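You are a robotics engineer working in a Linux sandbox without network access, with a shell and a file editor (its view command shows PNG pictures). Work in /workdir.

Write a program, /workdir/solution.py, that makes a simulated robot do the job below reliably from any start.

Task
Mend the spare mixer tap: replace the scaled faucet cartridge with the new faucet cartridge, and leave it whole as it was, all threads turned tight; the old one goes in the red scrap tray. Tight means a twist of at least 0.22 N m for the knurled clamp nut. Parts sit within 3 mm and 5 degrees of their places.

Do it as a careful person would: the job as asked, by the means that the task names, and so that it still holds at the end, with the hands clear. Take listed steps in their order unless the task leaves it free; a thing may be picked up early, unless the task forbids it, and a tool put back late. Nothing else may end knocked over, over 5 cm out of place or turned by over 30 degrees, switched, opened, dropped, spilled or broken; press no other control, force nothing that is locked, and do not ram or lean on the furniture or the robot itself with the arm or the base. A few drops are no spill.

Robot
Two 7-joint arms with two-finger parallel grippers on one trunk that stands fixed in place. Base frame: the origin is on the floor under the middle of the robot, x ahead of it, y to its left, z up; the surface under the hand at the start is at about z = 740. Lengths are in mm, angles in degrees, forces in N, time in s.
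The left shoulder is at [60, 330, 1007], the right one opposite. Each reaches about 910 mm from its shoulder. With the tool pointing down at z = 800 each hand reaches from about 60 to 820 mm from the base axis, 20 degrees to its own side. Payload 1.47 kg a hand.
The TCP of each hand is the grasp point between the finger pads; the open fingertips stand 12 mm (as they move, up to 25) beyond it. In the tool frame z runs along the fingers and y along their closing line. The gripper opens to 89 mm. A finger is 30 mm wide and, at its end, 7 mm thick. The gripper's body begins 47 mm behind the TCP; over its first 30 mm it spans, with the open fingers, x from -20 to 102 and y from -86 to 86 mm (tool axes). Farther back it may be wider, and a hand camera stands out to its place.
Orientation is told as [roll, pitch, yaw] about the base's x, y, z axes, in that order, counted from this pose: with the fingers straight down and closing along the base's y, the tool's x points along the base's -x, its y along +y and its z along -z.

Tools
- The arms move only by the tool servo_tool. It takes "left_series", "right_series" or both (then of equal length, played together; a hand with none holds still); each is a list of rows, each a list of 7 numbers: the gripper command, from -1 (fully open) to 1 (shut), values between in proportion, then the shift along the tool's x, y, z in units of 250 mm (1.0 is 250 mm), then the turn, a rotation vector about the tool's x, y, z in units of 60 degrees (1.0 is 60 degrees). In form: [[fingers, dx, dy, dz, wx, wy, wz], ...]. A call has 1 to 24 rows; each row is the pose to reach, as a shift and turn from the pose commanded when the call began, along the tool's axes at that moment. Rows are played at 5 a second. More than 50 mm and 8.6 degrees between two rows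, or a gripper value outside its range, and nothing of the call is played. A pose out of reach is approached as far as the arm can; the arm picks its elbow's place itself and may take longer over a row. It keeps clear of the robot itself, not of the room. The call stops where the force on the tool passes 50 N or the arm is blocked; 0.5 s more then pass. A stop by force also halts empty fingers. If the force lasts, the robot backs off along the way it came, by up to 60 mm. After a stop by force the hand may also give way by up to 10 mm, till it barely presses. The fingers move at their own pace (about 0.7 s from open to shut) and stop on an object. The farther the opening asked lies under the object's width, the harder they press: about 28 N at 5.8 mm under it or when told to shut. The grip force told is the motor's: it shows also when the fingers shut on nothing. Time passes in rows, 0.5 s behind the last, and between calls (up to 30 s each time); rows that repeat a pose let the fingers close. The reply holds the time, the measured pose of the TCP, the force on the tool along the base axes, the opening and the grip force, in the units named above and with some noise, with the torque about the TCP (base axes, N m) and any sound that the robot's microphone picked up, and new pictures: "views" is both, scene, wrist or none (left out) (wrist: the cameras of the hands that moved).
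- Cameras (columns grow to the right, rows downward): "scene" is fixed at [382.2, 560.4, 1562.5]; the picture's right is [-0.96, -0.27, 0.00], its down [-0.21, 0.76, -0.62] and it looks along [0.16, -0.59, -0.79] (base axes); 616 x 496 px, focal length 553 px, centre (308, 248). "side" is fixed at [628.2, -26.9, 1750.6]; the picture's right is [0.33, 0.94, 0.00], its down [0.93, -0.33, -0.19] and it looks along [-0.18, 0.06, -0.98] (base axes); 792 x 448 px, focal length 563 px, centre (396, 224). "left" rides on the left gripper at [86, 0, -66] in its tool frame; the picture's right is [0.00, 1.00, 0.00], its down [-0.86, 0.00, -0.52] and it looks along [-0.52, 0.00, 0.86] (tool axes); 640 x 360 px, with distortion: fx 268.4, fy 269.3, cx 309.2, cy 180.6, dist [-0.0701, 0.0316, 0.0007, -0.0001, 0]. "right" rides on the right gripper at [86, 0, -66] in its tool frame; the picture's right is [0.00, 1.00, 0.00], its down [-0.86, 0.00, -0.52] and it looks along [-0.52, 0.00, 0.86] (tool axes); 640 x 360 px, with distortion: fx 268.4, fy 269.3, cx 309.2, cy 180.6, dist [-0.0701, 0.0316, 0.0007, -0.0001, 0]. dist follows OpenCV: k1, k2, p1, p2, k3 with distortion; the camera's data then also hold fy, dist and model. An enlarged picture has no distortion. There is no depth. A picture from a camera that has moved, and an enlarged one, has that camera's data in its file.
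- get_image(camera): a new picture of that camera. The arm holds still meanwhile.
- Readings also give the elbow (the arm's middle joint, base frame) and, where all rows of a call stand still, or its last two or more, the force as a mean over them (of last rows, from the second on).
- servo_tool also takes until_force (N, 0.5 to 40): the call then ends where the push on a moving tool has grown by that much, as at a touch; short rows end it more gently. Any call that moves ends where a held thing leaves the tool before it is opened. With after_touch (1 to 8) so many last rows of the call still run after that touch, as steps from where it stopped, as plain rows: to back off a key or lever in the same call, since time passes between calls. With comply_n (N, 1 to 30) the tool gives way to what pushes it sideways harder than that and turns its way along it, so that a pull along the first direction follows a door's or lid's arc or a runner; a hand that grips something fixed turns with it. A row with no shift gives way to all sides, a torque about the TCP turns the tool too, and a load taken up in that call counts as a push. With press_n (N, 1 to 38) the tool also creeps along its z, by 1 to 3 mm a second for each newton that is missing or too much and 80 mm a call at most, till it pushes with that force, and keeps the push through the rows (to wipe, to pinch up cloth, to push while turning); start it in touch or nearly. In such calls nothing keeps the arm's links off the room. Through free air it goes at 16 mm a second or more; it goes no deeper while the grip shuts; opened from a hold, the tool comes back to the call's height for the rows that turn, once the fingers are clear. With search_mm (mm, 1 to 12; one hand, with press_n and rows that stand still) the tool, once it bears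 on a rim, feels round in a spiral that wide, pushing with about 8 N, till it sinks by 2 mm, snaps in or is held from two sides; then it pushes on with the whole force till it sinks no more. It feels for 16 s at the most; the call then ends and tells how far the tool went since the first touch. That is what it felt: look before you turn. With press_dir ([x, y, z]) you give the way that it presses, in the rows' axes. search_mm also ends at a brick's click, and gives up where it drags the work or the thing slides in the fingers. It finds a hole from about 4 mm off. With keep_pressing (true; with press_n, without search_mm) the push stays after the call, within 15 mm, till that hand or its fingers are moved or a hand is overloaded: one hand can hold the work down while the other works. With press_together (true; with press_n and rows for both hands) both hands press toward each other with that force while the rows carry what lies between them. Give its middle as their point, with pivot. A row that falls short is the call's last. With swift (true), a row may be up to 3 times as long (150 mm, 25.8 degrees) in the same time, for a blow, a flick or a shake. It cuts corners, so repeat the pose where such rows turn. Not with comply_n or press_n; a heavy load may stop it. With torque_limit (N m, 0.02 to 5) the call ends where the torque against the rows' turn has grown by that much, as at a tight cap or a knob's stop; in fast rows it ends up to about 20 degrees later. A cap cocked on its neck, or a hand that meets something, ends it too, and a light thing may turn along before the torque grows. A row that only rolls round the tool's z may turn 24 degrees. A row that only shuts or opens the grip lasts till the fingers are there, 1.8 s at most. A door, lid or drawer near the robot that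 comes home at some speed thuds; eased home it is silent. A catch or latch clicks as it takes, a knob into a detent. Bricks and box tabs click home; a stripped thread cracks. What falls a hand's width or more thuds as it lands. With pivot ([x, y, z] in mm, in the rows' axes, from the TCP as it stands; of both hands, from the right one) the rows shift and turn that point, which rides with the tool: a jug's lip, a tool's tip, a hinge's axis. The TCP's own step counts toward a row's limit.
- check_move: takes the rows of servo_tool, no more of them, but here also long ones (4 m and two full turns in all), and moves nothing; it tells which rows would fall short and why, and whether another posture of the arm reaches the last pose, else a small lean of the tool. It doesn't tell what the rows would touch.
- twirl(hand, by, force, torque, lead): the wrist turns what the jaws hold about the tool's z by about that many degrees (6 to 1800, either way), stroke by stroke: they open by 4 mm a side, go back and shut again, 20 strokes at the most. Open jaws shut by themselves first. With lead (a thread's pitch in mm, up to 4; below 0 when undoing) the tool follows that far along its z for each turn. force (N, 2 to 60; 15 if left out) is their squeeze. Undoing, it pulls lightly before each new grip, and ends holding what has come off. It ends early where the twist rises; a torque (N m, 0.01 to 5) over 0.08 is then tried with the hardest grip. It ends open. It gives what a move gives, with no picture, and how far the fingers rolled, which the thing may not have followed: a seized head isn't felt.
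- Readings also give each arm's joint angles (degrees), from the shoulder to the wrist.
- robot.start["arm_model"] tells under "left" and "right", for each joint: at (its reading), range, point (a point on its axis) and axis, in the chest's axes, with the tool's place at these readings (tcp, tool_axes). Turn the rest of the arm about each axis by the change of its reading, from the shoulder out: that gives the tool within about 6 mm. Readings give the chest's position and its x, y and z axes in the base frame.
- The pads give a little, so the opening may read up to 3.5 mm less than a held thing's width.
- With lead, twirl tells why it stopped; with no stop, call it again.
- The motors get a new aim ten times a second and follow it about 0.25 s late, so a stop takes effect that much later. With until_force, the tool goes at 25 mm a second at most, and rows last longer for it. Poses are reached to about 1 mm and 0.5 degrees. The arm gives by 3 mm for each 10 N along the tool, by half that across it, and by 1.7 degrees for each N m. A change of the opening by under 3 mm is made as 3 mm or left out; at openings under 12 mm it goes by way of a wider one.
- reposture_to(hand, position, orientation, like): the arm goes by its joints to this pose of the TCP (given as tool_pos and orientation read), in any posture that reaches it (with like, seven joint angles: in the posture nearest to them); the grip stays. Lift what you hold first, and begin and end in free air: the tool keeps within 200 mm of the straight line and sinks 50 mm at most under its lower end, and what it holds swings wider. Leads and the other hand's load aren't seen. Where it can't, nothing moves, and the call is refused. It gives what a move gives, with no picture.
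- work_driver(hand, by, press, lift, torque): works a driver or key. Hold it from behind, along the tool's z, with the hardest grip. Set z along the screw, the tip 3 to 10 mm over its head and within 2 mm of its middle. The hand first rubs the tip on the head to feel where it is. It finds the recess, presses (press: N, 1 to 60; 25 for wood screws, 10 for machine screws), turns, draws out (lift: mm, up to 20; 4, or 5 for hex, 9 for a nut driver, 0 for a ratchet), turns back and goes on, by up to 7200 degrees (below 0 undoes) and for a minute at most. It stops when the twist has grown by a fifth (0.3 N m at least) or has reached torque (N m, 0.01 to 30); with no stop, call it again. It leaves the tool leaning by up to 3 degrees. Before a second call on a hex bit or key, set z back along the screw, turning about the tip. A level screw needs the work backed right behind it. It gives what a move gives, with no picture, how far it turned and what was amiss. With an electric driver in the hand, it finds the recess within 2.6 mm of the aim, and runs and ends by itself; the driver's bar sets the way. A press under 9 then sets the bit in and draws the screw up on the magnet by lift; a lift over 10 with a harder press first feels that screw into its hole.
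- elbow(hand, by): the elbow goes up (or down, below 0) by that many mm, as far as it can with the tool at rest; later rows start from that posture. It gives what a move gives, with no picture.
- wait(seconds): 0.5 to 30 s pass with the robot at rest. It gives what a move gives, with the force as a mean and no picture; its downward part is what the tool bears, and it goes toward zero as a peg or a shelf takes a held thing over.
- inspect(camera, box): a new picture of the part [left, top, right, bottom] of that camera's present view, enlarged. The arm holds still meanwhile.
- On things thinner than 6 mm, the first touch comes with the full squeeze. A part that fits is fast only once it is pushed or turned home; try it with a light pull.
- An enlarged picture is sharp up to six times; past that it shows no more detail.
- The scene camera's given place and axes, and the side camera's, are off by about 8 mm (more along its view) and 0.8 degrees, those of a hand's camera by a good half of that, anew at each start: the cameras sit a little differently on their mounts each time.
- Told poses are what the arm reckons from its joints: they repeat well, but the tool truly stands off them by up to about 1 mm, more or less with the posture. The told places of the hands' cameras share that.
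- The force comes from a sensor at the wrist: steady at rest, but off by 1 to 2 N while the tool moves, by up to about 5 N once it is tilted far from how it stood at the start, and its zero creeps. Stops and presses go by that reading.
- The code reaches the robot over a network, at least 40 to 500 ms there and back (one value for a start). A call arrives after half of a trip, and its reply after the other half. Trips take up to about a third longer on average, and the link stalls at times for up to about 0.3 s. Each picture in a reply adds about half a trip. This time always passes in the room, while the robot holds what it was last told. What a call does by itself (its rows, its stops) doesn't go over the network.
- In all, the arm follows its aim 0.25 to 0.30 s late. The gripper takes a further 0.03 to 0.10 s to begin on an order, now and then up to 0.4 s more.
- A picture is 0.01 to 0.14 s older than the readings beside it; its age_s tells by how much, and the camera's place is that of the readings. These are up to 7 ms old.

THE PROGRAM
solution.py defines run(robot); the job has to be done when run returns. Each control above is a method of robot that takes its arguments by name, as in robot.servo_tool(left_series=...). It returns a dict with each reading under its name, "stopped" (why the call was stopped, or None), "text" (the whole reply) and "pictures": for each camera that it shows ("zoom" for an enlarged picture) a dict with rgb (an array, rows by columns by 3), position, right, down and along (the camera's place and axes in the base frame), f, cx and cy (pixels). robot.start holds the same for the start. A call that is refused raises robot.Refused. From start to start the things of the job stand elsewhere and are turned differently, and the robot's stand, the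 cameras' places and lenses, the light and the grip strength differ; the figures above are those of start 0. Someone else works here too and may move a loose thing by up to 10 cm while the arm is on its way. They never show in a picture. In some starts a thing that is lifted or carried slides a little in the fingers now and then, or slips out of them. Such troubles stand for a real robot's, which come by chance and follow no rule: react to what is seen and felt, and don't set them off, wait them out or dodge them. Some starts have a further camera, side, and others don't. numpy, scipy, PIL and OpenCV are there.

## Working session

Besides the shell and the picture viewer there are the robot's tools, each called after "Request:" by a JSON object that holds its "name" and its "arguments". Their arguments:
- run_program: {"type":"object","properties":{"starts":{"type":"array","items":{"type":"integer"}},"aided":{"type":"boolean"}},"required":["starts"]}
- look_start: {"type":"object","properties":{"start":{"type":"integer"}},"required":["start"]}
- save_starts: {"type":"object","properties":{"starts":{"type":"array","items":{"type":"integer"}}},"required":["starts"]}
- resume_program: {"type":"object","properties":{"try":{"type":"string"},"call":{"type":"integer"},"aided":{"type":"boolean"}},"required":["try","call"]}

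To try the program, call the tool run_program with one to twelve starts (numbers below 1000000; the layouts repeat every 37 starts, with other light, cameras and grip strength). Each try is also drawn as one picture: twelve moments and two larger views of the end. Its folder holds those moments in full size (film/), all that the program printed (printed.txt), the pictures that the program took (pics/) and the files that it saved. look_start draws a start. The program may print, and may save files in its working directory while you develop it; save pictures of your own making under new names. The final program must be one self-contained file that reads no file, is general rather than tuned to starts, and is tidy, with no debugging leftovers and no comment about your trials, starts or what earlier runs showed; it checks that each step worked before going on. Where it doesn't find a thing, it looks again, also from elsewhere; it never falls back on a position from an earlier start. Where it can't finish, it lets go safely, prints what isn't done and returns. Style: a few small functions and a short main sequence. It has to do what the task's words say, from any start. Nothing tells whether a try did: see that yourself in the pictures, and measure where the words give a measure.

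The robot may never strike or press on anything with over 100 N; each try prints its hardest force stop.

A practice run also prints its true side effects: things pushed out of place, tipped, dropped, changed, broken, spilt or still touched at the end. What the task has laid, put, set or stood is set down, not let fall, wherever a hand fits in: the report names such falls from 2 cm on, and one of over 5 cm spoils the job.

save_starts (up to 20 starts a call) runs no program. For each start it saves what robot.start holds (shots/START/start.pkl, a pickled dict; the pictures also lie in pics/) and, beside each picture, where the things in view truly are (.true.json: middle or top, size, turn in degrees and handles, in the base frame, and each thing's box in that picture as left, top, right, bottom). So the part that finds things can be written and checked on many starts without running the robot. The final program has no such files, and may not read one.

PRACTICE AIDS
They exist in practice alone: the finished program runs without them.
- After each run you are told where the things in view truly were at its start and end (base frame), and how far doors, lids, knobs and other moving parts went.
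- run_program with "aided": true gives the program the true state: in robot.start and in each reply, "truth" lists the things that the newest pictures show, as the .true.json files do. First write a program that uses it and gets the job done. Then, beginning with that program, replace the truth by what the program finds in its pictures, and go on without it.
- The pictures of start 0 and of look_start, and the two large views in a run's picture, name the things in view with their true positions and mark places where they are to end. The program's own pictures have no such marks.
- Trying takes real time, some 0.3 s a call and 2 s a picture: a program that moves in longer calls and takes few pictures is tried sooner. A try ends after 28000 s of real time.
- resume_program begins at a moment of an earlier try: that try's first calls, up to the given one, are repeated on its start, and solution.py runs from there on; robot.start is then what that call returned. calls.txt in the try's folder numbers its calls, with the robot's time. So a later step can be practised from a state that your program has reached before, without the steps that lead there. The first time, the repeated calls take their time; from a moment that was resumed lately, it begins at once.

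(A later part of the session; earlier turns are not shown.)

Request:
{"name": "run_program", "arguments": {"starts": [3,5,6,13], "aided": true}}

```text
start 3: the program ran to its end; ended at 330 s after 227 calls; force stops 0; side effects: none; picture: runs/007_start3/film.png
truly, at the start (base frame, mm): new faucet cartridge middle [541.0, -392.0, 784.0], turned 2.0 degrees; faucet dome middle [658.0, -170.0, 869.0], turned -90.0 degrees; spare faucet lever middle [624.0, -170.0, 906.0], turned -90.0 degrees; scrap top [668.0, 120.0, 752.0], turned -90.0 degrees
truly, at the end (base frame, mm): new faucet cartridge middle [660.0, -168.0, 868.0], turned -90.0 degrees; faucet dome middle [658.0, -168.0, 870.0], turned 0.0 degrees; spare faucet lever middle [623.0, -169.0, 904.0], turned -90.0 degrees; scaled faucet cartridge middle [667.0, 121.0, 788.0], turned -90.0 degrees; scrap top [668.0, 120.0, 752.0], turned -90.0 degrees; spare mixer tap middle [624.0, -168.0, 807.0], turned -90.0 degrees; faucet board middle [598.0, -170.0, 744.0], turned -90.0 degrees; faucet leaflet middle [921.0, -151.0, 873.0], turned -79.0 degrees; red scrap tray middle [668.0, 120.0, 760.0], turned -90.0 degrees; lavender guest soap middle [867.0, 180.0, 759.0], turned -86.0 degrees
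 [-0.1, 0.0, 0.0] F[ 0.5  0.2 -1.7] M[-0.01  0.05  0.  ] gap 34.8 gf 27.6 j7 -134.9 | lever [31.9 -1.   9.8] yaw -90 tilt 0
[314.4] seat r [ 656.9 -167.   918.1] [-0.2, 0.0, -0.1] F[-1.1 -2.2 -1.6] M[-0.06  0.02  0.  ] gap 34.8 gf 27.9 j7 -134.0 | lever [31.9 -1.  10.1] yaw -90 tilt 0 stopped in row 10 (right hand): the force on the tool changed by as much as was asked; the commanded pose now lies on the row's line, as far along as 
[315.8] push r [ 657.1 -166.9  917.3] [-0.2, 0.0, -0.1] F[-1.3 -2.3 -0.3] M[-0.1   0.06  0.  ] gap 34.8 gf 27.2 j7 -133.9 | lever [32.1 -1.1 10.3] yaw -90 tilt 0
[317.1] push r [ 657.2 -166.9  917.3] [-0.2, -0.1, -0.1] F[-1.8 -2.9  0.9] M[-0.06  0.07  0.  ] gap 34.8 gf 27.8 j7 -133.9 | lever [32.2 -1.1 10.2] yaw -90 tilt 0
[318.5] push r [ 657.2 -166.8  917.2] [-0.2, -0.1, -0.1] F[-2.3 -3.3  2.4] M[-0.06  0.07  0.  ] gap 34.8 gf 27.4 j7 -133.9 | lever [32.2 -1.2 10.1] yaw -90 tilt 0
[319.8] push r [ 657.3 -166.8  917.2] [-0.1, -0.2, -0.1] F[-3.3 -3.8  5.3] M[-0.09  0.08  0.  ] gap 34.8 gf 28.1 j7 -133.9 | lever [32.3 -1.2 10.1] yaw -90 tilt 0
[321.2] push r [ 657.4 -166.7  917.2] [-0.1, -0.2, -0.1] F[-3.7 -4.3  6.9] M[-0.1   0.12  0.  ] gap 34.8 gf 27.6 j7 -133.9 | lever [32.4 -1.3 10.1] yaw -90 tilt 0
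[322.5] push r [ 657.5 -166.6  917.1] [-0.1, -0.3, -0.1] F[-4.9 -4.8  9.9] M[-0.14  0.09  0.  ] gap 34.8 gf 28.2 j7 -133.8 | lever [32.5 -1.4  9.9] yaw -90 tilt 0
[323.9] push r [ 657.5 -166.6  917.1] [-0.1, -0.3, -0.1] F[-5.  -5.3 11.2] M[-0.12  0.15  0.  ] gap 34.8 gf 27.5 j7 -133.8 | lever [32.5 -1.4  9.9] yaw -90 tilt 0
[325.2] push r [ 657.6 -166.6  917. ] [0.0, -0.4, -0.1] F[-5.3 -4.5 13.8] M[-0.14  0.12  0.  ] gap 34.8 gf 27.8 j7 -133.8 | lever [32.7 -1.5  9.8] yaw -90 tilt 0
[326.2] go r [ 657.4 -166.6  917.4] [-0.2, 0.0, -0.1] F[-1.5 -2.3 -1.5] M[-0.07  0.03 -0.01] gap 34.8 gf 28.0 j7 -134.0 | lever [32.4 -1.4 10.4] yaw -90 tilt 0
[327.3] jaws r [ 657.7 -166.3  917.7] [-0.2, 0.0, -0.1] F[ 0.2  0.4 -0.1] M[-0.06  0.02  0.01] gap 59.5 gf 0.1 j7 -134.0 | lever [34.7 -2.7 13.7] yaw -90 tilt 7
[328.8] go r [ 656.8 -166.3  951. ] [-0.2, 0.0, 0.0] F[ 0.2 -0.1  0. ] M[0.02 0.03 0.01] gap 88.8 gf 0.1 j7 -135.2
wall 1396.7086198329926 {'new': ([660.0, -168.0, 868.0], -90.0, 0), 'dome': ([658.0, -168.0, 870.0], 0.0, 0), 'lever': ([623.0, -169.0, 904.0], -90.0, 7), 'tray': ([668.0, 120.0, 752.0], -90.0, 0), 'tap': ([624.0, -168.0, 807.0], -90.0, 0), 'nut': ([658.0, -169.0, 865.0], 67.0, 0), 'old': ([667.0, 121.0, 788.0], -90.0, 0)}

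start 5: the program ran to its end; ended at 289 s after 221 calls; force stops 0; side effects: none; picture: runs/007_start5/film.png
truly, at the start (base frame, mm): new faucet cartridge middle [622.0, -323.0, 784.0], turned 134.0 degrees; faucet dome middle [608.0, -120.0, 869.0], turned -90.0 degrees; spare faucet lever middle [574.0, -120.0, 906.0], turned -90.0 degrees; scrap top [618.0, 170.0, 752.0], turned -90.0 degrees
truly, at the end (base frame, mm): new faucet cartridge middle [610.0, -119.0, 868.0], turned -90.0 degrees; faucet dome middle [608.0, -120.0, 870.0], turned 1.0 degrees; spare faucet lever middle [573.0, -119.0, 904.0], turned -90.0 degrees; scaled faucet cartridge middle [619.0, 170.0, 788.0], turned -90.0 degrees; scrap top [618.0, 170.0, 752.0], turned -90.0 degrees; spare mixer tap middle [573.0, -119.0, 807.0], turned -90.0 degrees; faucet board middle [548.0, -120.0, 744.0], turned -90.0 degrees; faucet leaflet middle [907.0, -65.0, 873.0], turned -96.0 degrees; red scrap tray middle [618.0, 170.0, 760.0], turned -90.0 degrees
[ 607.8 -118.9  941.6] [0.1, 0.0, 0.2] F[ 0.1  0.4 -1.1] M[-0.07 -0.01  0.01] gap 34.8 gf 27.6 j7 -125.2 | lever [33.8 -0.  10.6] yaw -90 tilt 2
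[276.7] seat r [ 607.9 -119.1  917.1] [0.0, 0.0, 0.1] F[ 0.  -0.1  1. ] M[-0.05  0.05  0.01] gap 34.8 gf 27.9 j7 -124.3 | lever [33.9  0.2 11.1] yaw -90 tilt 2 stopped in row 11 (right hand): the force on the tool changed by as much as was asked; the commanded pose now lies on the row's line, as far along as 
[277.9] push r [ 607.9 -119.1  917. ] [0.1, 0.0, 0.1] F[ 0.2 -0.1  2.6] M[-0.05  0.06  0.01] gap 34.8 gf 27.8 j7 -124.3 | lever [33.9  0.1 11. ] yaw -90 tilt 2
[279.1] push r [ 607.9 -119.1  916.8] [0.1, -0.1, 0.1] F[-0.4 -0.7  5.6] M[-0.07  0.08  0.01] gap 34.8 gf 27.9 j7 -124.2 | lever [33.9  0.1 10.7] yaw -90 tilt 2
[280.3] push r [ 607.9 -119.1  916.7] [0.2, -0.1, 0.2] F[-0.6  0.   7.2] M[-0.06  0.09  0.01] gap 34.8 gf 27.8 j7 -124.3 | lever [33.9  0.2 10.6] yaw -90 tilt 2
[281.5] push r [ 608.  -119.   916.6] [0.1, -0.1, 0.1] F[-1.3 -1.6  8.9] M[-0.09  0.09  0.01] gap 34.8 gf 27.6 j7 -124.2 | lever [34.   0.  10.5] yaw -90 tilt 2
[282.7] push r [ 608.2 -118.9  916.5] [0.2, -0.2, 0.1] F[-1.8 -1.3 11.6] M[-0.09  0.1   0.01] gap 34.8 gf 27.6 j7 -124.3 | lever [34.2 -0.1 10.4] yaw -90 tilt 1
[283.9] push r [ 608.3 -118.7  916.5] [0.2, -0.3, 0.1] F[-2.6 -3.  13.5] M[-0.12  0.1   0.01] gap 34.8 gf 28.0 j7 -124.2 | lever [33.4 -0.3 10.3] yaw -90 tilt 1
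[285.1] push r [ 608.2 -118.8  916.3] [0.3, -0.5, 0.1] F[-1.7 -2.  15.8] M[-0.11  0.07  0.01] gap 34.8 gf 27.8 j7 -124.1 | lever [33.3 -0.2 10. ] yaw -90 tilt 1
[286.2] push r [ 608.5 -118.7  915.6] [0.3, -0.4, 0.1] F[-3.1 -3.  16.9] M[-0.09  0.09  0.01] gap 34.8 gf 28.3 j7 -124.2 | lever [33.6 -0.3  8.4] yaw -90 tilt 0
[287.1] go r [ 607.7 -119.3  915.9] [0.1, -0.1, 0.1] F[0.7 0.1 1.6] M[-0.04 -0.02  0.02] gap 34.8 gf 28.0 j7 -124.2 | lever [33.7  0.3  8.8] yaw -90 tilt 0
[288.0] jaws r [ 607.5 -119.   915.2] [0.1, -0.2, -0.4] F[0.2 0.1 0.4] M[-0.03  0.04  0.01] gap 59.7 gf 0.2 j7 -123.7 | lever [34.5 -0.3 11.1] yaw -90 tilt 7
[288.8] go r [ 608.2 -119.4  949.6] [0.1, -0.2, -0.4] F[ 0.1 -0.1  0.2] M[-0.01  0.01  0.02] gap 88.8 gf 0.0 j7 -124.9
wall 1287.6543405056 {'new': ([610.0, -119.0, 868.0], -90.0, 0), 'dome': ([608.0, -120.0, 870.0], 1.0, 0), 'lever': ([573.0, -119.0, 904.0], -90.0, 7), 'tray': ([618.0, 170.0, 752.0], -90.0, 0), 'tap': ([573.0, -119.0, 807.0], -90.0, 0), 'old': ([619.0, 170.0, 788.0], -90.0, 0), 'nut': ([608.0, -119.0, 864.0], -113.0, 0)}

start 6: the program crashed; ended at 229 s after 124 calls; force stops 0; side effects: none; picture: runs/007_start6/film.png
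truly, at the start (base frame, mm): new faucet cartridge middle [714.0, -163.0, 784.0], turned 117.0 degrees; faucet dome middle [658.0, 30.0, 869.0], turned -90.0 degrees; spare faucet lever middle [624.0, 30.0, 906.0], turned -90.0 degrees; scrap top [668.0, 320.0, 752.0], turned -90.0 degrees; spare mixer tap middle [623.0, 30.0, 807.0], turned -90.0 degrees; faucet board middle [598.0, 30.0, 744.0], turned -90.0 degrees; red scrap tray middle [668.0, 320.0, 760.0], turned -90.0 degrees
truly, at the end (base frame, mm): new faucet cartridge middle [714.0, -163.0, 784.0], turned 117.0 degrees; knurled clamp nut middle [491.0, 31.0, 756.0], turned -59.0 degrees; faucet dome middle [491.0, -90.0, 764.0], turned -180.0 degrees; spare faucet lever middle [502.0, 150.0, 757.0], turned -90.0 degrees; scaled faucet cartridge middle [675.0, 321.0, 788.0], turned -90.0 degrees; scrap top [668.0, 321.0, 752.0], turned -90.0 degrees; spare mixer tap middle [625.0, 31.0, 807.0], turned -90.0 degrees; faucet board middle [598.0, 31.0, 744.0], turned -90.0 degrees; faucet leaflet middle [942.0, 34.0, 873.0], turned -90.0 degrees; red scrap tray middle [668.0, 321.0, 760.0], turned -90.0 degrees
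-0.07  0.    0.  ] gap 0.0 gf 22.7 j7 -129.0
[203.8] go r [ 710.7 -164.6  938.8] [0.0, 0.1, -44.9] F[-0.1  0.4 -0.3] M[-0.06  0.    0.  ] gap 0.0 gf 22.8 j7 -128.1 | new [ -1.5   3.5 154.8] yaw 162 tilt 0
[207.0] go r [ 492.1 -199.8  860.6] [0.0, 0.0, -44.9] F[-0.2  0.4 -0.1] M[-0.06 -0.02  0.  ] gap 0.0 gf 22.8 j7 -121.2 | new [-131.2  182.7   76.6] yaw 162 tilt 0
[209.4] touch r [ 492.3 -200.2  836.1] [0.0, 0.1, -44.9] F[ 0.   0.4 -0.1] M[-0.06  0.02  0.  ] gap 0.0 gf 22.6 j7 -122.8 | new [-130.9  182.8   51.9] yaw 162 tilt 0
[211.3] jaws r [ 492.1 -200.1  836. ] [0.0, 0.0, -44.9] F[0.  0.4 0. ] M[-0.05  0.    0.  ] gap 35.0 gf 0.0 j7 -122.8 | new [-131.   182.9   52. ] yaw 162 tilt 0
[212.8] go r [ 492.1 -200.8  905.9] [0.3, -0.1, -45.1] F[-0.1  0.4 -0.1] M[-0.06 -0.01  0.01] gap 88.9 gf 0.0 j7 -118.5
[215.6] park r [ 279.6 -400.2 1030.7] [0.2, -0.3, 0.0] F[0.1 0.5 0. ] M[-0.07  0.01  0.  ] gap 88.9 gf 0.0 j7 -162.4
[220.8] go l [630.3 -76.8 935.7] [-0.2, 0.0, -0.1] F[-0.1  0.   0.1] M[ 0.   -0.02 -0.01] gap 88.9 gf 0.1 j7 -137.1 left hand out of reach, approached as far as the arm can: row 19 (row 19: the arm is stretched; short by 30.0 mm and 0.0 degrees)
[222.3] go l [630.3 -76.1 880.8] [-0.2, 0.0, 0.0] F[-0.3 -0.4  0. ] M[ 0.05 -0.04  0.  ] gap 88.9 gf 0.1 j7 -131.2
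[226.4] go l [647.8 -73.5 884.4] [-0.2, 0.1, 37.5] F[-0.6 -0.3  0.2] M[ 0.04 -0.08  0.  ] gap 88.9 gf 0.1 j7 -101.7 left hand out of reach, approached as far as the arm can: row 6 (row 6: the arm is stretched; short by 5.0 mm and 8.0 degrees)
Traceback (most recent call last):
  File "solution.py", line 259, in run
    w.go([*p[:2], 865], [*p[:2], MAT + 77], yaw=pick, gap=40, step=25); w.jaws(0); w.held = 'new'
    ~~~~^^^^^^^^^^^^^^^^^^^^^^^^^^^^^^^^^^^^^^^^^^^^^^^^^^^^^^^^^^^^^^
  File "solution.py", line 83, in go
    if s.play(rows, tag, **kw): return True
       ~~~~~~^^^^^^^^^^^^^^^^^
  File "solution.py", line 49, in play
    r = s.robot.servo_tool(**{s.side + '_series': [[float(v) for v in row] for row in rows]}, **kw)
Refused: row 1 steps farther than a row can; nothing moved

start 13: the program ran to its end; ended at 289 s after 210 calls; force stops 0; side effects: none; picture: runs/007_start13/film.png
truly, at the start (base frame, mm): new faucet cartridge middle [710.0, -271.0, 784.0], turned -151.0 degrees; faucet dome middle [708.0, -120.0, 869.0], turned -90.0 degrees; spare faucet lever middle [674.0, -120.0, 906.0], turned -90.0 degrees; scrap top [718.0, 170.0, 752.0], turned -90.0 degrees
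truly, at the end (base frame, mm): new faucet cartridge middle [710.0, -120.0, 868.0], turned -89.0 degrees; faucet dome middle [709.0, -120.0, 870.0], turned 0.0 degrees; spare faucet lever middle [673.0, -120.0, 904.0], turned -89.0 degrees; scaled faucet cartridge middle [718.0, 169.0, 788.0], turned -90.0 degrees; scrap top [718.0, 170.0, 752.0], turned -90.0 degrees; spare mixer tap middle [673.0, -120.0, 807.0], turned -90.0 degrees; faucet board middle [648.0, -120.0, 744.0], turned -90.0 degrees; faucet leaflet middle [960.0, -119.0, 873.0], turned -94.0 degrees; red scrap tray middle [718.0, 170.0, 760.0], turned -90.0 degrees
-0.2, -0.1, -0.1] F[ 0.  -0.4 -1.4] M[ 0.06 -0.02  0.01] gap 34.8 gf 28.0 j7 -142.4 | lever [33.8  0.9 10.5] yaw -90 tilt 0
[273.7] seat r [ 708.5 -120.5  917.5] [-0.1, -0.1, 0.0] F[-0.9 -0.1  0. ] M[-0.01 -0.07  0.  ] gap 34.8 gf 28.4 j7 -140.6 | lever [33.5  0.5 10.4] yaw -90 tilt 0 stopped in row 11 (right hand): the force on the tool changed by as much as was asked; the commanded pose now lies on the row's line, as far along as 
[275.0] push r [ 708.5 -120.5  917.4] [-0.1, -0.1, 0.0] F[-0.8 -0.3  1.9] M[ 0.02 -0.08  0.  ] gap 34.8 gf 27.7 j7 -140.6 | lever [33.5  0.5 10.3] yaw -90 tilt 0
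[276.3] push r [ 708.5 -120.4  917.4] [0.0, -0.2, -0.1] F[-1.2 -0.7  4.8] M[ 0.01 -0.05  0.  ] gap 34.8 gf 27.6 j7 -140.5 | lever [33.5  0.3 10.3] yaw -90 tilt 0
[277.6] push r [ 708.5 -120.4  917.4] [0.0, -0.2, -0.1] F[-1.6 -0.9  6.1] M[-0.01 -0.03  0.  ] gap 34.8 gf 28.2 j7 -140.5 | lever [33.5  0.3 10.3] yaw -90 tilt 0
[278.9] push r [ 708.5 -120.3  917.3] [0.0, -0.3, -0.1] F[-2.5 -1.4  8.8] M[-0.01 -0.05  0.  ] gap 34.8 gf 28.1 j7 -140.4 | lever [33.6  0.2 10.1] yaw -90 tilt 0
[280.2] push r [ 708.5 -120.3  917.3] [0.0, -0.3, -0.1] F[-2.7 -1.5 10.1] M[-0.04  0.    0.  ] gap 34.8 gf 27.6 j7 -140.4 | lever [33.6  0.2 10.1] yaw -90 tilt 0
[281.5] push r [ 708.6 -120.2  917.3] [0.1, -0.3, -0.1] F[-3.1 -1.8 11.6] M[-0.03 -0.01  0.  ] gap 34.8 gf 27.6 j7 -140.3 | lever [33.7  0.1 10.1] yaw -90 tilt 0
[282.8] push r [ 708.6 -120.2  917.2] [0.1, -0.4, -0.1] F[-3.7 -2.4 14.2] M[-0.04  0.02  0.  ] gap 34.8 gf 28.0 j7 -140.3 | lever [33.7  0.1 10. ] yaw -90 tilt 0
[284.2] push r [ 708.6 -120.1  917.2] [0.1, -0.5, -0.1] F[-4.1 -2.5 15.5] M[-0.07  0.02  0.  ] gap 34.8 gf 28.1 j7 -140.2 | lever [33.7  0.  10.9] yaw -90 tilt 0
[285.1] go r [ 708.4 -120.4  917.5] [-0.1, -0.1, 0.0] F[-0.4  0.   0.7] M[ 0.03 -0.06  0.01] gap 34.8 gf 28.4 j7 -140.6 | lever [33.4  0.4 10.4] yaw -90 tilt 0
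[286.4] jaws r [ 708.4 -120.5  917.1] [-0.1, -0.1, 0.0] F[-0.2 -0.1 -0.5] M[ 0.02 -0.03  0.  ] gap 59.7 gf 0.1 j7 -140.6 | lever [35.4  0.5 13. ] yaw -89 tilt 7
[287.8] go r [ 708.4 -120.9  950.2] [-0.1, -0.1, -0.1] F[-0.3  0.1 -0.3] M[ 0.   -0.04  0.  ] gap 88.8 gf 0.0 j7 -143.0
wall 1223.6525299549103 {'new': ([710.0, -120.0, 868.0], -89.0, 0), 'dome': ([709.0, -120.0, 870.0], 0.0, 0), 'lever': ([673.0, -120.0, 904.0], -89.0, 7), 'tray': ([718.0, 170.0, 752.0], -90.0, 0), 'tap': ([673.0, -120.0, 807.0], -90.0, 0), 'old': ([718.0, 169.0, 788.0], -90.0, 0), 'nut': ([708.0, -120.0, 865.0], 149.0, 0)}
```

```bash
cd /workdir; ls runs; grep -H "^wall" runs/*/printed.txt | grep -v start0 | cut -c1-80
```

```text
002_start0
003_start0
004_start0
005_start0
006_start0
007_start13
007_start3
007_start5
007_start6
runs/007_start13/printed.txt:wall 638.0755929946899
runs/007_start13/printed.txt:wall 751.7479043006897
runs/007_start13/printed.txt:wall 844.1078720092773
runs/007_start13/printed.txt:wall 1001.7098655700684
runs/007_start13/printed.txt:wall 1223.6525299549103 {'new': ([710.0, -120.0, 86
runs/007_start3/printed.txt:wall 690.5407087802887
runs/007_start3/printed.txt:wall 808.0845136642456
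runs/007_start3/printed.txt:wall 918.2583255767822
runs/007_start3/printed.txt:wall 1165.7483282089233
runs/007_start3/printed.txt:wall 1396.7086198329926 {'new': ([660.0, -168.0, 868
runs/007_start5/printed.txt:wall 600.5333051681519
runs/007_start5/printed.txt:wall 705.0137858390808
runs/007_start5/printed.txt:wall 793.2728972434998
runs/007_start5/printed.txt:wall 1048.6488614082336
runs/007_start5/printed.txt:wall 1287.6543405056 {'new': ([610.0, -119.0, 868.0]
runs/007_start6/printed.txt:wall 823.080160856247
runs/007_start6/printed.txt:wall 910.9132077693939
```

```bash
cd /workdir
cat > pl.py <<'EOF'
import sys,re
f,a,b=sys.argv[1],float(sys.argv[2]),float(sys.argv[3]); pat=sys.argv[4] if len(sys.argv)>4 else ''
for l in open(f'runs/{f}/printed.txt'):
    m=re.match(r'\[([\d.]+)\]',l)
    if m and a<=float(m[1])<=b and re.search(pat,l):
        l=re.sub(r'stopped in row (\d+) \(\w+ hand\): the force on the tool changed.*',r'TOUCH r\1',l)
        l=re.sub(r'\[ +','[',re.sub(r' +',' ',l)).replace(', ',' '); l=re.sub(r' j7 \S+','',l); l=re.sub(r' gf \S+','',l)
        print(l.rstrip()[:290])
EOF
python3 pl.py 007_start5 165 262
```

```text
[165.2] jaws r [608.4 -119.2 908.7] [0.1 0.1 90.2] F[0. 0.1 0.4] M[-0.03 -0.01 0.02] gap 35.1 | new [-0.3 -0.7 40.7] yaw 180 tilt 0
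[166.5] go r [607.6 -118.9 930.9] [0.1 0.1 90.2] F[-0.1 0. 0.3] M[0. -0.01 0.01] gap 88.8
[170.1] roll r [607.9 -119.3 930.6] [0.1 -0.1 0.3] F[-0.1 -0.2 0. ] M[0. -0.01 0.01] gap 88.8
[172.2] go r [437.4 -119.4 835. ] [-0.1 0.0 0.1] F[0. 0.1 0.1] M[-0.02 0. -0.01] gap 88.8
[174.3] go r [438.1 -120. 767.6] [0.0 0.0 0.1] F[-0.2 2. 0.7] M[0. -0.06 0.03] gap 77.2 MOVED nut ([438.0 -120.0 756.0] 30.0 0) -> ([440.0 -105.0 756.0] 30.0 0)
[176.0] jaws r [438.3 -119.8 771.4] [0.1 -0.2 0.1] F[1. 2. 5.9] M[-0.08 0.11 0.01] gap 47.2 MOVED nut ([440.0 -105.0 756.0] 30.0 0) -> ([441.0 -120.0 756.0] 30.0 0)
[179.0] carry r [608.7 -120.3 931.7] [0.1 -0.1 0.1] F[0. 0.2 -0.6] M[-0.04 -0.01 0.01] gap 47.2 | nut [-2.3 0.3 14.7] yaw 30 tilt 0
[180.8] go r [607.6 -119.4 907.3] [0.1 -0.1 0.1] F[-0.1 0.1 -0.4] M[-0.03 -0.02 0.02] gap 47.2 | nut [-2.4 0.4 15.3] yaw 30 tilt 0
[182.9] seat r [606.1 -119.7 882.8] [0.1 0.0 0.1] F[-2.7 -1.2 1.7] M[-0.01 0.09 0.01] gap 47.2 | nut [-1.9 -0.3 14.8] yaw 30 tilt 0 TOUCH r8
[186.5] screw r [607.3 -121.3 881.6] [0.0 0.2 59.8] F[-2.5 -2.5 3.6] M[0.04 0.01 0.02] gap 47.2 | nut [-1.5 0. 14.6] yaw 30 tilt 0
[187.9] jaws r [607.2 -121.3 881.6] [0.0 0.2 59.6] F[0. 0. 0.3] M[-0.01 0. 0.01] gap 59.9 | nut [-1.6 -0. 14.6] yaw 29 tilt 0
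[191.2] roll r [607.3 -119.3 881. ] [-0.2 -0.2 0.3] F[0. 0. 0.1] M[-0.01 0. 0.02] gap 59.9 | nut [-0.6 -0.7 14. ] yaw 89 tilt 0
[192.0] go r [608.4 -117.4 879.6] [-0.1 -0.1 0.1] F[0. -0.1 0.2] M[0. 0. 0.02] gap 59.9 | nut [0.4 -2.6 12.6] yaw 89 tilt 0
[193.6] jaws r [608.8 -119.6 880. ] [-0.2 -0.1 -0.1] F[-0.5 -3.3 1.1] M[-0.23 -0.08 0.04] gap 47.2 | nut [0.8 -0.4 13. ] yaw 90 tilt 0
[197.2] screw r [608.6 -118.9 878.6] [0.0 -0.2 60.1] F[-2.1 -2.3 4.5] M[-0.02 0.1 0.05] gap 47.2 | nut [1.3 -0. 13.6] yaw 90 tilt 0
[198.1] jaws r [608.2 -117.9 876.5] [0.0 -0.1 60.1] F[0. 0. 0.4] M[-0.01 0. 0.01] gap 59.9 | nut [1.9 -0.9 11.5] yaw 90 tilt 0
[201.3] roll r [609.1 -118.3 876.7] [0.3 -0.3 0.4] F[0. 0.1 0.4] M[-0.02 -0.01 0.01] gap 59.9 | nut [1.2 -1.8 11.7] yaw 150 tilt 0
[202.2] go r [607.9 -118. 875.1] [0.2 -0.3 0.1] F[-0.1 0.1 0.5] M[-0.02 -0.01 0.02] gap 59.9 | nut [-0. -2. 10.1] yaw 150 tilt 0
[203.7] jaws r [608.1 -119.5 875.4] [-0.3 0.1 0.0] F[-0.4 -3.4 0.4] M[0.28 -0.22 0.05] gap 47.2 | nut [0.1 -0.4 10.4] yaw 150 tilt 0
[208.0] screw r [608.3 -119.5 875.1] [0.0 0.0 108.3] F[1.9 0.1 0.5] M[0.09 -0.35 -0.04] gap 47.2 | nut [-0.6 0.1 11.1] yaw 150 tilt 0 stopped in row 12 (right hand): the torque grew by the amount asked; the commanded pose is now the measured one
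[209.4] tighten r [608.3 -119.5 875.1] [0.0 0.0 107.6] F[2.7 1. 0.3] M[-0.21 0.17 -0.03] gap 47.2 | nut [-0.6 0.1 11.1] yaw 150 tilt 0
[210.8] tighten r [608.3 -119.5 875.1] [0.0 0.0 106.6] F[2.4 0.7 0.2] M[-0.2 0.49 -0.03] gap 47.2 | nut [-0.6 0.1 11.1] yaw 150 tilt 0
[212.2] tighten r [608.3 -119.5 875.1] [0.0 0.0 105.6] F[2.5 1.3 0.3] M[-0.22 0.43 -0.03] gap 47.2 | nut [-0.6 0.2 11.1] yaw 150 tilt 0
[213.6] tighten r [608.2 -119.5 875.1] [0.0 0.0 104.6] F[3.1 2. 0.3] M[-0.22 0.27 -0.03] gap 47.2 | nut [-0.5 0.1 11.1] yaw 150 tilt 0
[215.0] tighten r [608.2 -119.5 875.1] [0.0 0.0 103.6] F[2.6 1.9 0.2] M[-0.17 0.02 -0.03] gap 47.2 | nut [-0.5 0.1 11.1] yaw 150 tilt 0
[216.4] tighten r [608.3 -119.5 875.1] [0.0 0.0 102.6] F[0.1 0.4 0.5] M[0.11 -0.58 0.05] gap 47.2 | nut [-0.6 0.2 11.1] yaw 150 tilt 0
[217.8] tighten r [608.3 -119.5 875.1] [0.0 0.0 101.6] F[-0.4 0. 0.4] M[0.15 -0.6 0.02] gap 47.2 | nut [-0.6 0.2 11.1] yaw 150 tilt 0
[219.2] tighten r [608.3 -119.5 875.1] [0.0 0.0 100.6] F[-0.9 -0.4 0.7] M[0.14 -0.61 0.04] gap 47.2 | nut [-0.5 0.2 11.1] yaw 150 tilt 0
[220.6] tighten r [608.3 -119.5 875.1] [0.1 0.0 99.6] F[-3. -2.3 3.1] M[0.11 -0.17 0.05] gap 47.2 | nut [-0.5 0.2 11.1] yaw 150 tilt 0
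[222.0] tighten r [608.2 -119.5 875.1] [0.0 0.0 98.6] F[0.7 0. 1.1] M[-0.12 0.61 0. ] gap 47.2 | nut [-0.5 0.1 11.1] yaw 150 tilt 0
[223.4] tighten r [608.2 -119.5 875. ] [0.0 0.0 97.6] F[2.1 1.8 0.4] M[0.06 -0.31 -0.03] gap 47.2 | nut [-0.5 0.1 11. ] yaw 150 tilt 0
[224.8] tighten r [608.3 -119.5 875. ] [0.1 0.0 96.6] F[-2.8 -1.6 2.5] M[0.06 -0.23 0.05] gap 47.2 | nut [-0.5 0.2 11. ] yaw 150 tilt 0
[225.8] jaws r [608.2 -119.5 875. ] [0.0 0.0 96.6] F[-0.1 0.2 0.3] M[-0.04 -0.01 0.02] gap 69.7 | nut [-0.5 0.1 11. ] yaw 150 tilt 0
[226.9] go r [608.3 -119.7 935.2] [0.0 -0.1 96.7] F[-0.1 -0.1 0.5] M[0. -0.01 0.01] gap 88.8
[230.5] roll r [608. -119.2 934.6] [0.1 0.1 0.5] F[0.1 0.2 0.5] M[-0.04 0.03 0.01] gap 88.8
[232.9] go r [442.5 -240.2 841.5] [-0.1 0.1 0.2] F[-0.1 0. 0.5] M[-0.01 0. 0.02] gap 88.8
[234.8] go r [442.6 -239.1 771.9] [0.0 0.1 0.3] F[-0.1 0.1 0.3] M[-0.02 -0.01 0.01] gap 83.7
[236.6] jaws r [442.8 -239.8 771.8] [0.0 0.1 0.0] F[-0.1 0.2 0.3] M[-0.03 0. 0.01] gap 54.0
[239.8] carry r [608.6 -120.1 936.7] [0.1 -0.1 0.0] F[-0.4 0.3 -0.2] M[-0.06 -0.06 0.02] gap 54.0 | dome [-0.4 0.1 12.7] yaw 0 tilt 0
[241.5] go r [608.6 -119.4 908.2] [0.1 -0.1 0.0] F[0. 0. 0.] M[-0.02 0.01 0.02] gap 54.0 | dome [-0.4 -0.6 13.2] yaw 0 tilt 0
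[243.8] seat r [608.3 -119.7 882.8] [0.2 -0.1 0.0] F[-0.3 0.6 0.8] M[-0.03 0.02 0.01] gap 54.0 | dome [0.3 -0.3 12.8] yaw 0 tilt 0 TOUCH r8
[250.2] search r [607.3 -120.1 883.1] [0.8 -0.7 0.2] F[1.3 1.5 1. ] M[-0.02 0.02 0.01] gap 54.0 | dome [-0.5 -0.1 13.1] yaw -0 tilt 1 the right tool went since the first touch: [-0.9 -0.5 0.3] stopped in row 3 (right hand): it sank and bears again or is held from two sides; the commanded p
[251.4] push r [607.4 -119.9 883. ] [0.7 -0.6 0.2] F[0.7 0.7 2.9] M[-0.06 0.07 0.01] gap 54.0 | dome [-0.5 -0.3 13. ] yaw -0 tilt 1
[252.6] push r [607.5 -119.8 882.9] [0.7 -0.6 0.2] F[0. -0.1 6. ] M[-0.11 0.12 0.01] gap 54.0 | dome [-0.4 -0.4 12.9] yaw -0 tilt 1
[253.7] push r [607.6 -119.7 882.8] [0.7 -0.6 0.2] F[-0.1 -0.3 7.6] M[-0.13 0.16 0.01] gap 54.0 | dome [-0.3 -0.5 12.8] yaw -0 tilt 1
[254.9] push r [607.4 -119.8 882.7] [0.7 -0.8 0.2] F[0.8 0.5 10. ] M[-0.14 0.15 0.01] gap 54.0 | dome [-0.4 -0.4 12.7] yaw -0 tilt 1
[256.2] push r [607.3 -119.6 882.2] [0.7 -0.7 0.2] F[-0.9 -0.9 11.5] M[-0.15 0.16 0.01] gap 54.0 | dome [-0.6 0.4 12.2] yaw -0 tilt 1
[257.4] push r [607.3 -119.7 882.1] [0.9 -0.9 0.2] F[0.1 0. 13.1] M[-0.09 0.12 0. ] gap 54.0 | dome [-0.5 -0.5 13.1] yaw -0 tilt 1
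[258.6] push r [607.3 -119.6 882. ] [0.9 -1.0 0.2] F[-0.8 -0.9 16. ] M[-0.08 0.12 0. ] gap 54.0 | dome [-0.5 0.4 13. ] yaw -0 tilt 1
[259.8] push r [607.5 -119.5 881.9] [1.0 -1.0 0.2] F[-1.4 -1.4 17.6] M[-0.07 0.12 0. ] gap 54.0 | dome [-0.3 0.3 12.9] yaw -0 tilt 1
[260.6] go r [606.9 -120.1 882.7] [0.8 -0.6 0.2] F[0.9 1.2 3.6] M[-0.03 0.05 0. ] gap 54.0 | dome [-1. -0.1 12.7] yaw -0 tilt 1
[261.6] jaws r [607.1 -120.7 881.9] [0.7 -0.6 0.2] F[0.1 0.1 0.3] M[-0.02 0.02 0. ] gap 80.5 | dome [-0.8 0.6 11.9] yaw 1 tilt 0
```

```bash
cd /workdir; for s in 3 5 6 13; do echo == $s; python3 pl.py 007_start$s 0 400 "MOVED|heard|reach|insert|press|centre|loosen|search" | cut -c1-230 | grep -v "tighten"; done
```

```text
== 3
[27.8] centre r [657.9 -168.9 915.6] [0.1 0.0 0.1] F[-0.2 0.5 0.1] M[0.02 0.01 -0.01] gap 34.8 | lever [33.9 -1.1 9.6] yaw -90 tilt 0
[31.4] go r [658.1 -168.9 942.6] [0.2 0.0 0.1] F[-0.7 -0.5 -1.7] M[0.07 -0.13 0.01] gap 34.8 | lever [34.1 -1.1 9.6] yaw -90 tilt 0 heard: pop
[49.5] pop r [657.5 -166.6 882. ] [0.1 -0.1 -89.8] F[-0.1 0.2 -0.2] M[-0.02 -0.02 0.01] gap 54.0 | dome [-3.4 0.5 12. ] yaw -0 tilt 0 heard: pop
[68.5] loosen r [658.7 -166.9 879.5] [-0.2 0.2 60.8] F[2.9 -2.9 -0.3] M[-0.04 -0.35 -0.06] gap 47.2 | nut [3. -0.8 16.5] yaw -150 tilt 0
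[69.8] loosen r [658.7 -166.8 879.5] [-0.2 0.2 61.8] F[3. -2.7 -0.4] M[0.1 0.11 -0.01] gap 47.2 | nut [3.1 -0.8 16.5] yaw -150 tilt 0
[71.2] loosen r [658.6 -166.8 879.5] [-0.2 0.2 63.1] F[3.3 -2.7 -0.3] M[0.07 -0.2 -0.03] gap 47.2 | nut [3.1 -0.9 16.5] yaw -150 tilt 0
[195.8] insert r [658.4 -167. 908.5] [0.0 0.0 -179.8] F[0.2 -0.3 0.2] M[0.03 -0.03 0.01] gap 10.0 | new [0.6 1. 40.5] yaw 90 tilt 0 TOUCH r11
[197.7] press r [658.6 -166.9 908.4] [-0.1 0.1 -179.8] F[-1.2 -2.2 11.2] M[0.05 0.24 0.02] gap 10.0 | new [0.3 1.2 40.4] yaw 90 tilt 0
== 5
[26.9] go r [608. -120.2 943.2] [-0.1 0.0 -0.2] F[-0.3 -0.2 -1.1] M[0.03 -0.05 0.01] gap 34.8 | lever [34. 0.1 9.2] yaw -90 tilt 0 heard: pop
[44.0] pop r [608.4 -120.2 881.9] [-0.2 0.1 -90.1] F[-0.2 -0.1 -0.4] M[0. -0.03 0. ] gap 54.0 | dome [0.2 -0.4 7.9] yaw 0 tilt 0 heard: pop
[61.6] loosen r [608.1 -119.7 879.6] [-0.1 0.2 61.1] F[1.7 -0.9 0. ] M[0.12 -0.19 -0.01] gap 47.2 | nut [0.3 -0. 16.6] yaw -150 tilt 0
[62.8] loosen r [608.2 -119.7 879.6] [-0.1 0.2 62.1] F[-0.4 0. 0.2] M[-0.19 -0.5 -0.04] gap 47.2 | nut [0.3 0.1 16.6] yaw -150 tilt 0
[64.0] loosen r [608.2 -119.7 879.5] [-0.1 0.2 63.1] F[-2.3 0.7 2.1] M[-0.15 0.11 0.04] gap 47.2 | nut [0.3 0.1 16.5] yaw -150 tilt 0
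[161.8] insert r [608.4 -119.2 908.7] [0.0 0.1 90.2] F[0.3 0. 0.5] M[-0.01 -0.04 0.02] gap 10.0 | new [-0.3 -1.6 40.7] yaw 180 tilt 0 TOUCH r11
[163.6] press r [608.4 -119.1 908.5] [-0.1 0.1 90.1] F[-2.3 -2.1 11.2] M[-0.07 0.12 0.02] gap 10.0 | new [-0.2 -1.5 40.5] yaw 180 tilt 0
[174.3] go r [438.1 -120. 767.6] [0.0 0.0 0.1] F[-0.2 2. 0.7] M[0. -0.06 0.03] gap 77.2 MOVED nut ([438.0 -120.0 756.0] 30.0 0) -> ([440.0 -105.0 756.0] 30.0 0)
[176.0] jaws r [438.3 -119.8 771.4] [0.1 -0.2 0.1] F[1. 2. 5.9] M[-0.08 0.11 0.01] gap 47.2 MOVED nut ([440.0 -105.0 756.0] 30.0 0) -> ([441.0 -120.0 756.0] 30.0 0)
[250.2] search r [607.3 -120.1 883.1] [0.8 -0.7 0.2] F[1.3 1.5 1. ] M[-0.02 0.02 0.01] gap 54.0 | dome [-0.5 -0.1 13.1] yaw -0 tilt 1 the right tool went since the first touch: [-0.9 -0.5 0.3] stopped in row 3 (right hand): it san
== 6
[42.7] go l [657.5 29.6 942. ] [0.0 0.0 -0.2] F[-0.2 0.2 -1.3] M[-0.03 -0.03 0. ] gap 35.0 | lever [33.5 0.3 10. ] yaw -90 tilt 0 heard: pop
[66.5] pop l [658. 32.3 881.5] [0.2 0.1 89.8] F[0.2 0.4 -0.7] M[-0.06 0.02 0. ] gap 54.0 | dome [2.3 -0. 7.5] yaw -180 tilt 0 heard: pop
[86.0] loosen l [657.6 30.1 880.9] [-0.2 -0.1 0.8] F[-0.4 -2.8 2.2] M[0.02 0.05 0.02] gap 47.1 | nut [-0.4 -0. 17.9] yaw -90 tilt 0
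[87.7] loosen l [657.6 30.1 880.9] [-0.2 -0.2 1.7] F[1.3 -4.2 1.2] M[0.22 0.07 -0.01] gap 47.1 | nut [-0.3 -0. 17.9] yaw -90 tilt 0
[89.3] loosen l [657.6 30.2 880.9] [-0.2 -0.2 2.9] F[-0.4 -3.2 1.9] M[-0.12 0.08 0. ] gap 47.1 | nut [-0.3 -0.2 17.9] yaw -90 tilt 0
[156.5] go l [487.8 30.8 840.8] [3.7 -0.4 -89.4] F[-0.6 -0.6 0. ] M[0.06 -0.09 0.01] gap 88.9 MOVED old ([659.0 30.0 868.0] -90.0 0) -> ([662.0 31.0 868.0] -90.0 0)
[171.4] centre l [653.4 32. 913. ] [-0.6 -1.0 0.3] F[-1.6 -2.9 0.3] M[-0.01 -0.04 -0.01] gap 9.9 | old [-7.8 0.4 45.1] yaw -90 tilt 2
[172.9] centre l [653.4 32.1 913. ] [-0.6 -1.0 0.3] F[-1.4 -2.7 0. ] M[-0.06 -0.04 -0.02] gap 9.9 | old [-7.8 0.3 45.1] yaw -90 tilt 2
[174.3] centre l [653.5 32.1 913. ] [-0.6 -1.0 0.3] F[-1.3 -2.9 0.1] M[-0.03 -0.02 -0.02] gap 9.9 | old [-7.7 0.3 45.1] yaw -90 tilt 2
[195.4] go r [710. -164.9 1019.6] [0.0 0.0 0.1] F[-0.1 0.1 -0.5] M[-0.01 -0.01 -0.01] gap 88.9 right hand out of reach approached as far as the arm can: row 13 (row 13: the arm is stretched; short by 5.0 mm and 0.0 degrees)
[220.8] go l [630.3 -76.8 935.7] [-0.2 0.0 -0.1] F[-0.1 0. 0.1] M[0. -0.02 -0.01] gap 88.9 left hand out of reach approached as far as the arm can: row 19 (row 19: the arm is stretched; short by 30.0 mm and 0.0 degrees)
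[226.4] go l [647.8 -73.5 884.4] [-0.2 0.1 37.5] F[-0.6 -0.3 0.2] M[0.04 -0.08 0. ] gap 88.9 left hand out of reach approached as far as the arm can: row 6 (row 6: the arm is stretched; short by 5.0 mm and 8.0 degrees)
== 13
[29.1] pop r [708.7 -120. 921.9] [-0.1 0.0 -0.1] F[-5.3 -2.4 -2. ] M[-0.17 -0.03 -0.01] gap 34.8 | lever [33.7 1. 9.9] yaw -90 tilt 0 heard: pop
[47.1] centre r [708.5 -120.6 876.2] [0.1 0.2 -89.8] F[0.4 0.2 -0.1] M[-0.01 -0.01 0. ] gap 54.0 | dome [0.6 -0.5 7.2] yaw -0 tilt 0
[49.1] pop r [708.5 -121.2 881.6] [0.1 0.2 -89.8] F[-0.4 0.2 -0.1] M[-0.02 -0.06 0. ] gap 54.0 | dome [1.2 -0.5 7.6] yaw -0 tilt 0 heard: pop
[67.9] loosen r [709.1 -119.7 879.4] [-0.1 0.1 60.8] F[1.5 -0.5 -0.1] M[0.23 0.05 0.03] gap 47.1 | nut [0.8 0.8 16.4] yaw -150 tilt 0
[69.2] loosen r [709.1 -119.7 879.4] [-0.1 0.1 61.8] F[0.5 -0.3 0. ] M[0.15 -0.04 -0.02] gap 47.1 | nut [0.8 0.9 16.4] yaw -150 tilt 0
[70.5] loosen r [709.1 -119.7 879.4] [-0.1 0.1 62.8] F[-0.5 -0.3 -0.1] M[-0.02 -0.11 -0.05] gap 47.1 | nut [0.7 0.9 16.4] yaw -150 tilt 0
[179.0] insert r [708.9 -121.1 908.3] [0.1 -0.2 -0.2] F[-0.5 0.6 4.1] M[0.01 0.06 0.01] gap 9.9 | new [0. 1. 40.3] yaw -90 tilt 0
[180.9] press r [709. -121.1 908.2] [0.1 -0.3 -0.2] F[-1.4 -0.3 11. ] M[-0.02 0.2 0.01] gap 9.9 | new [0.2 1. 40.2] yaw -90 tilt 0
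```

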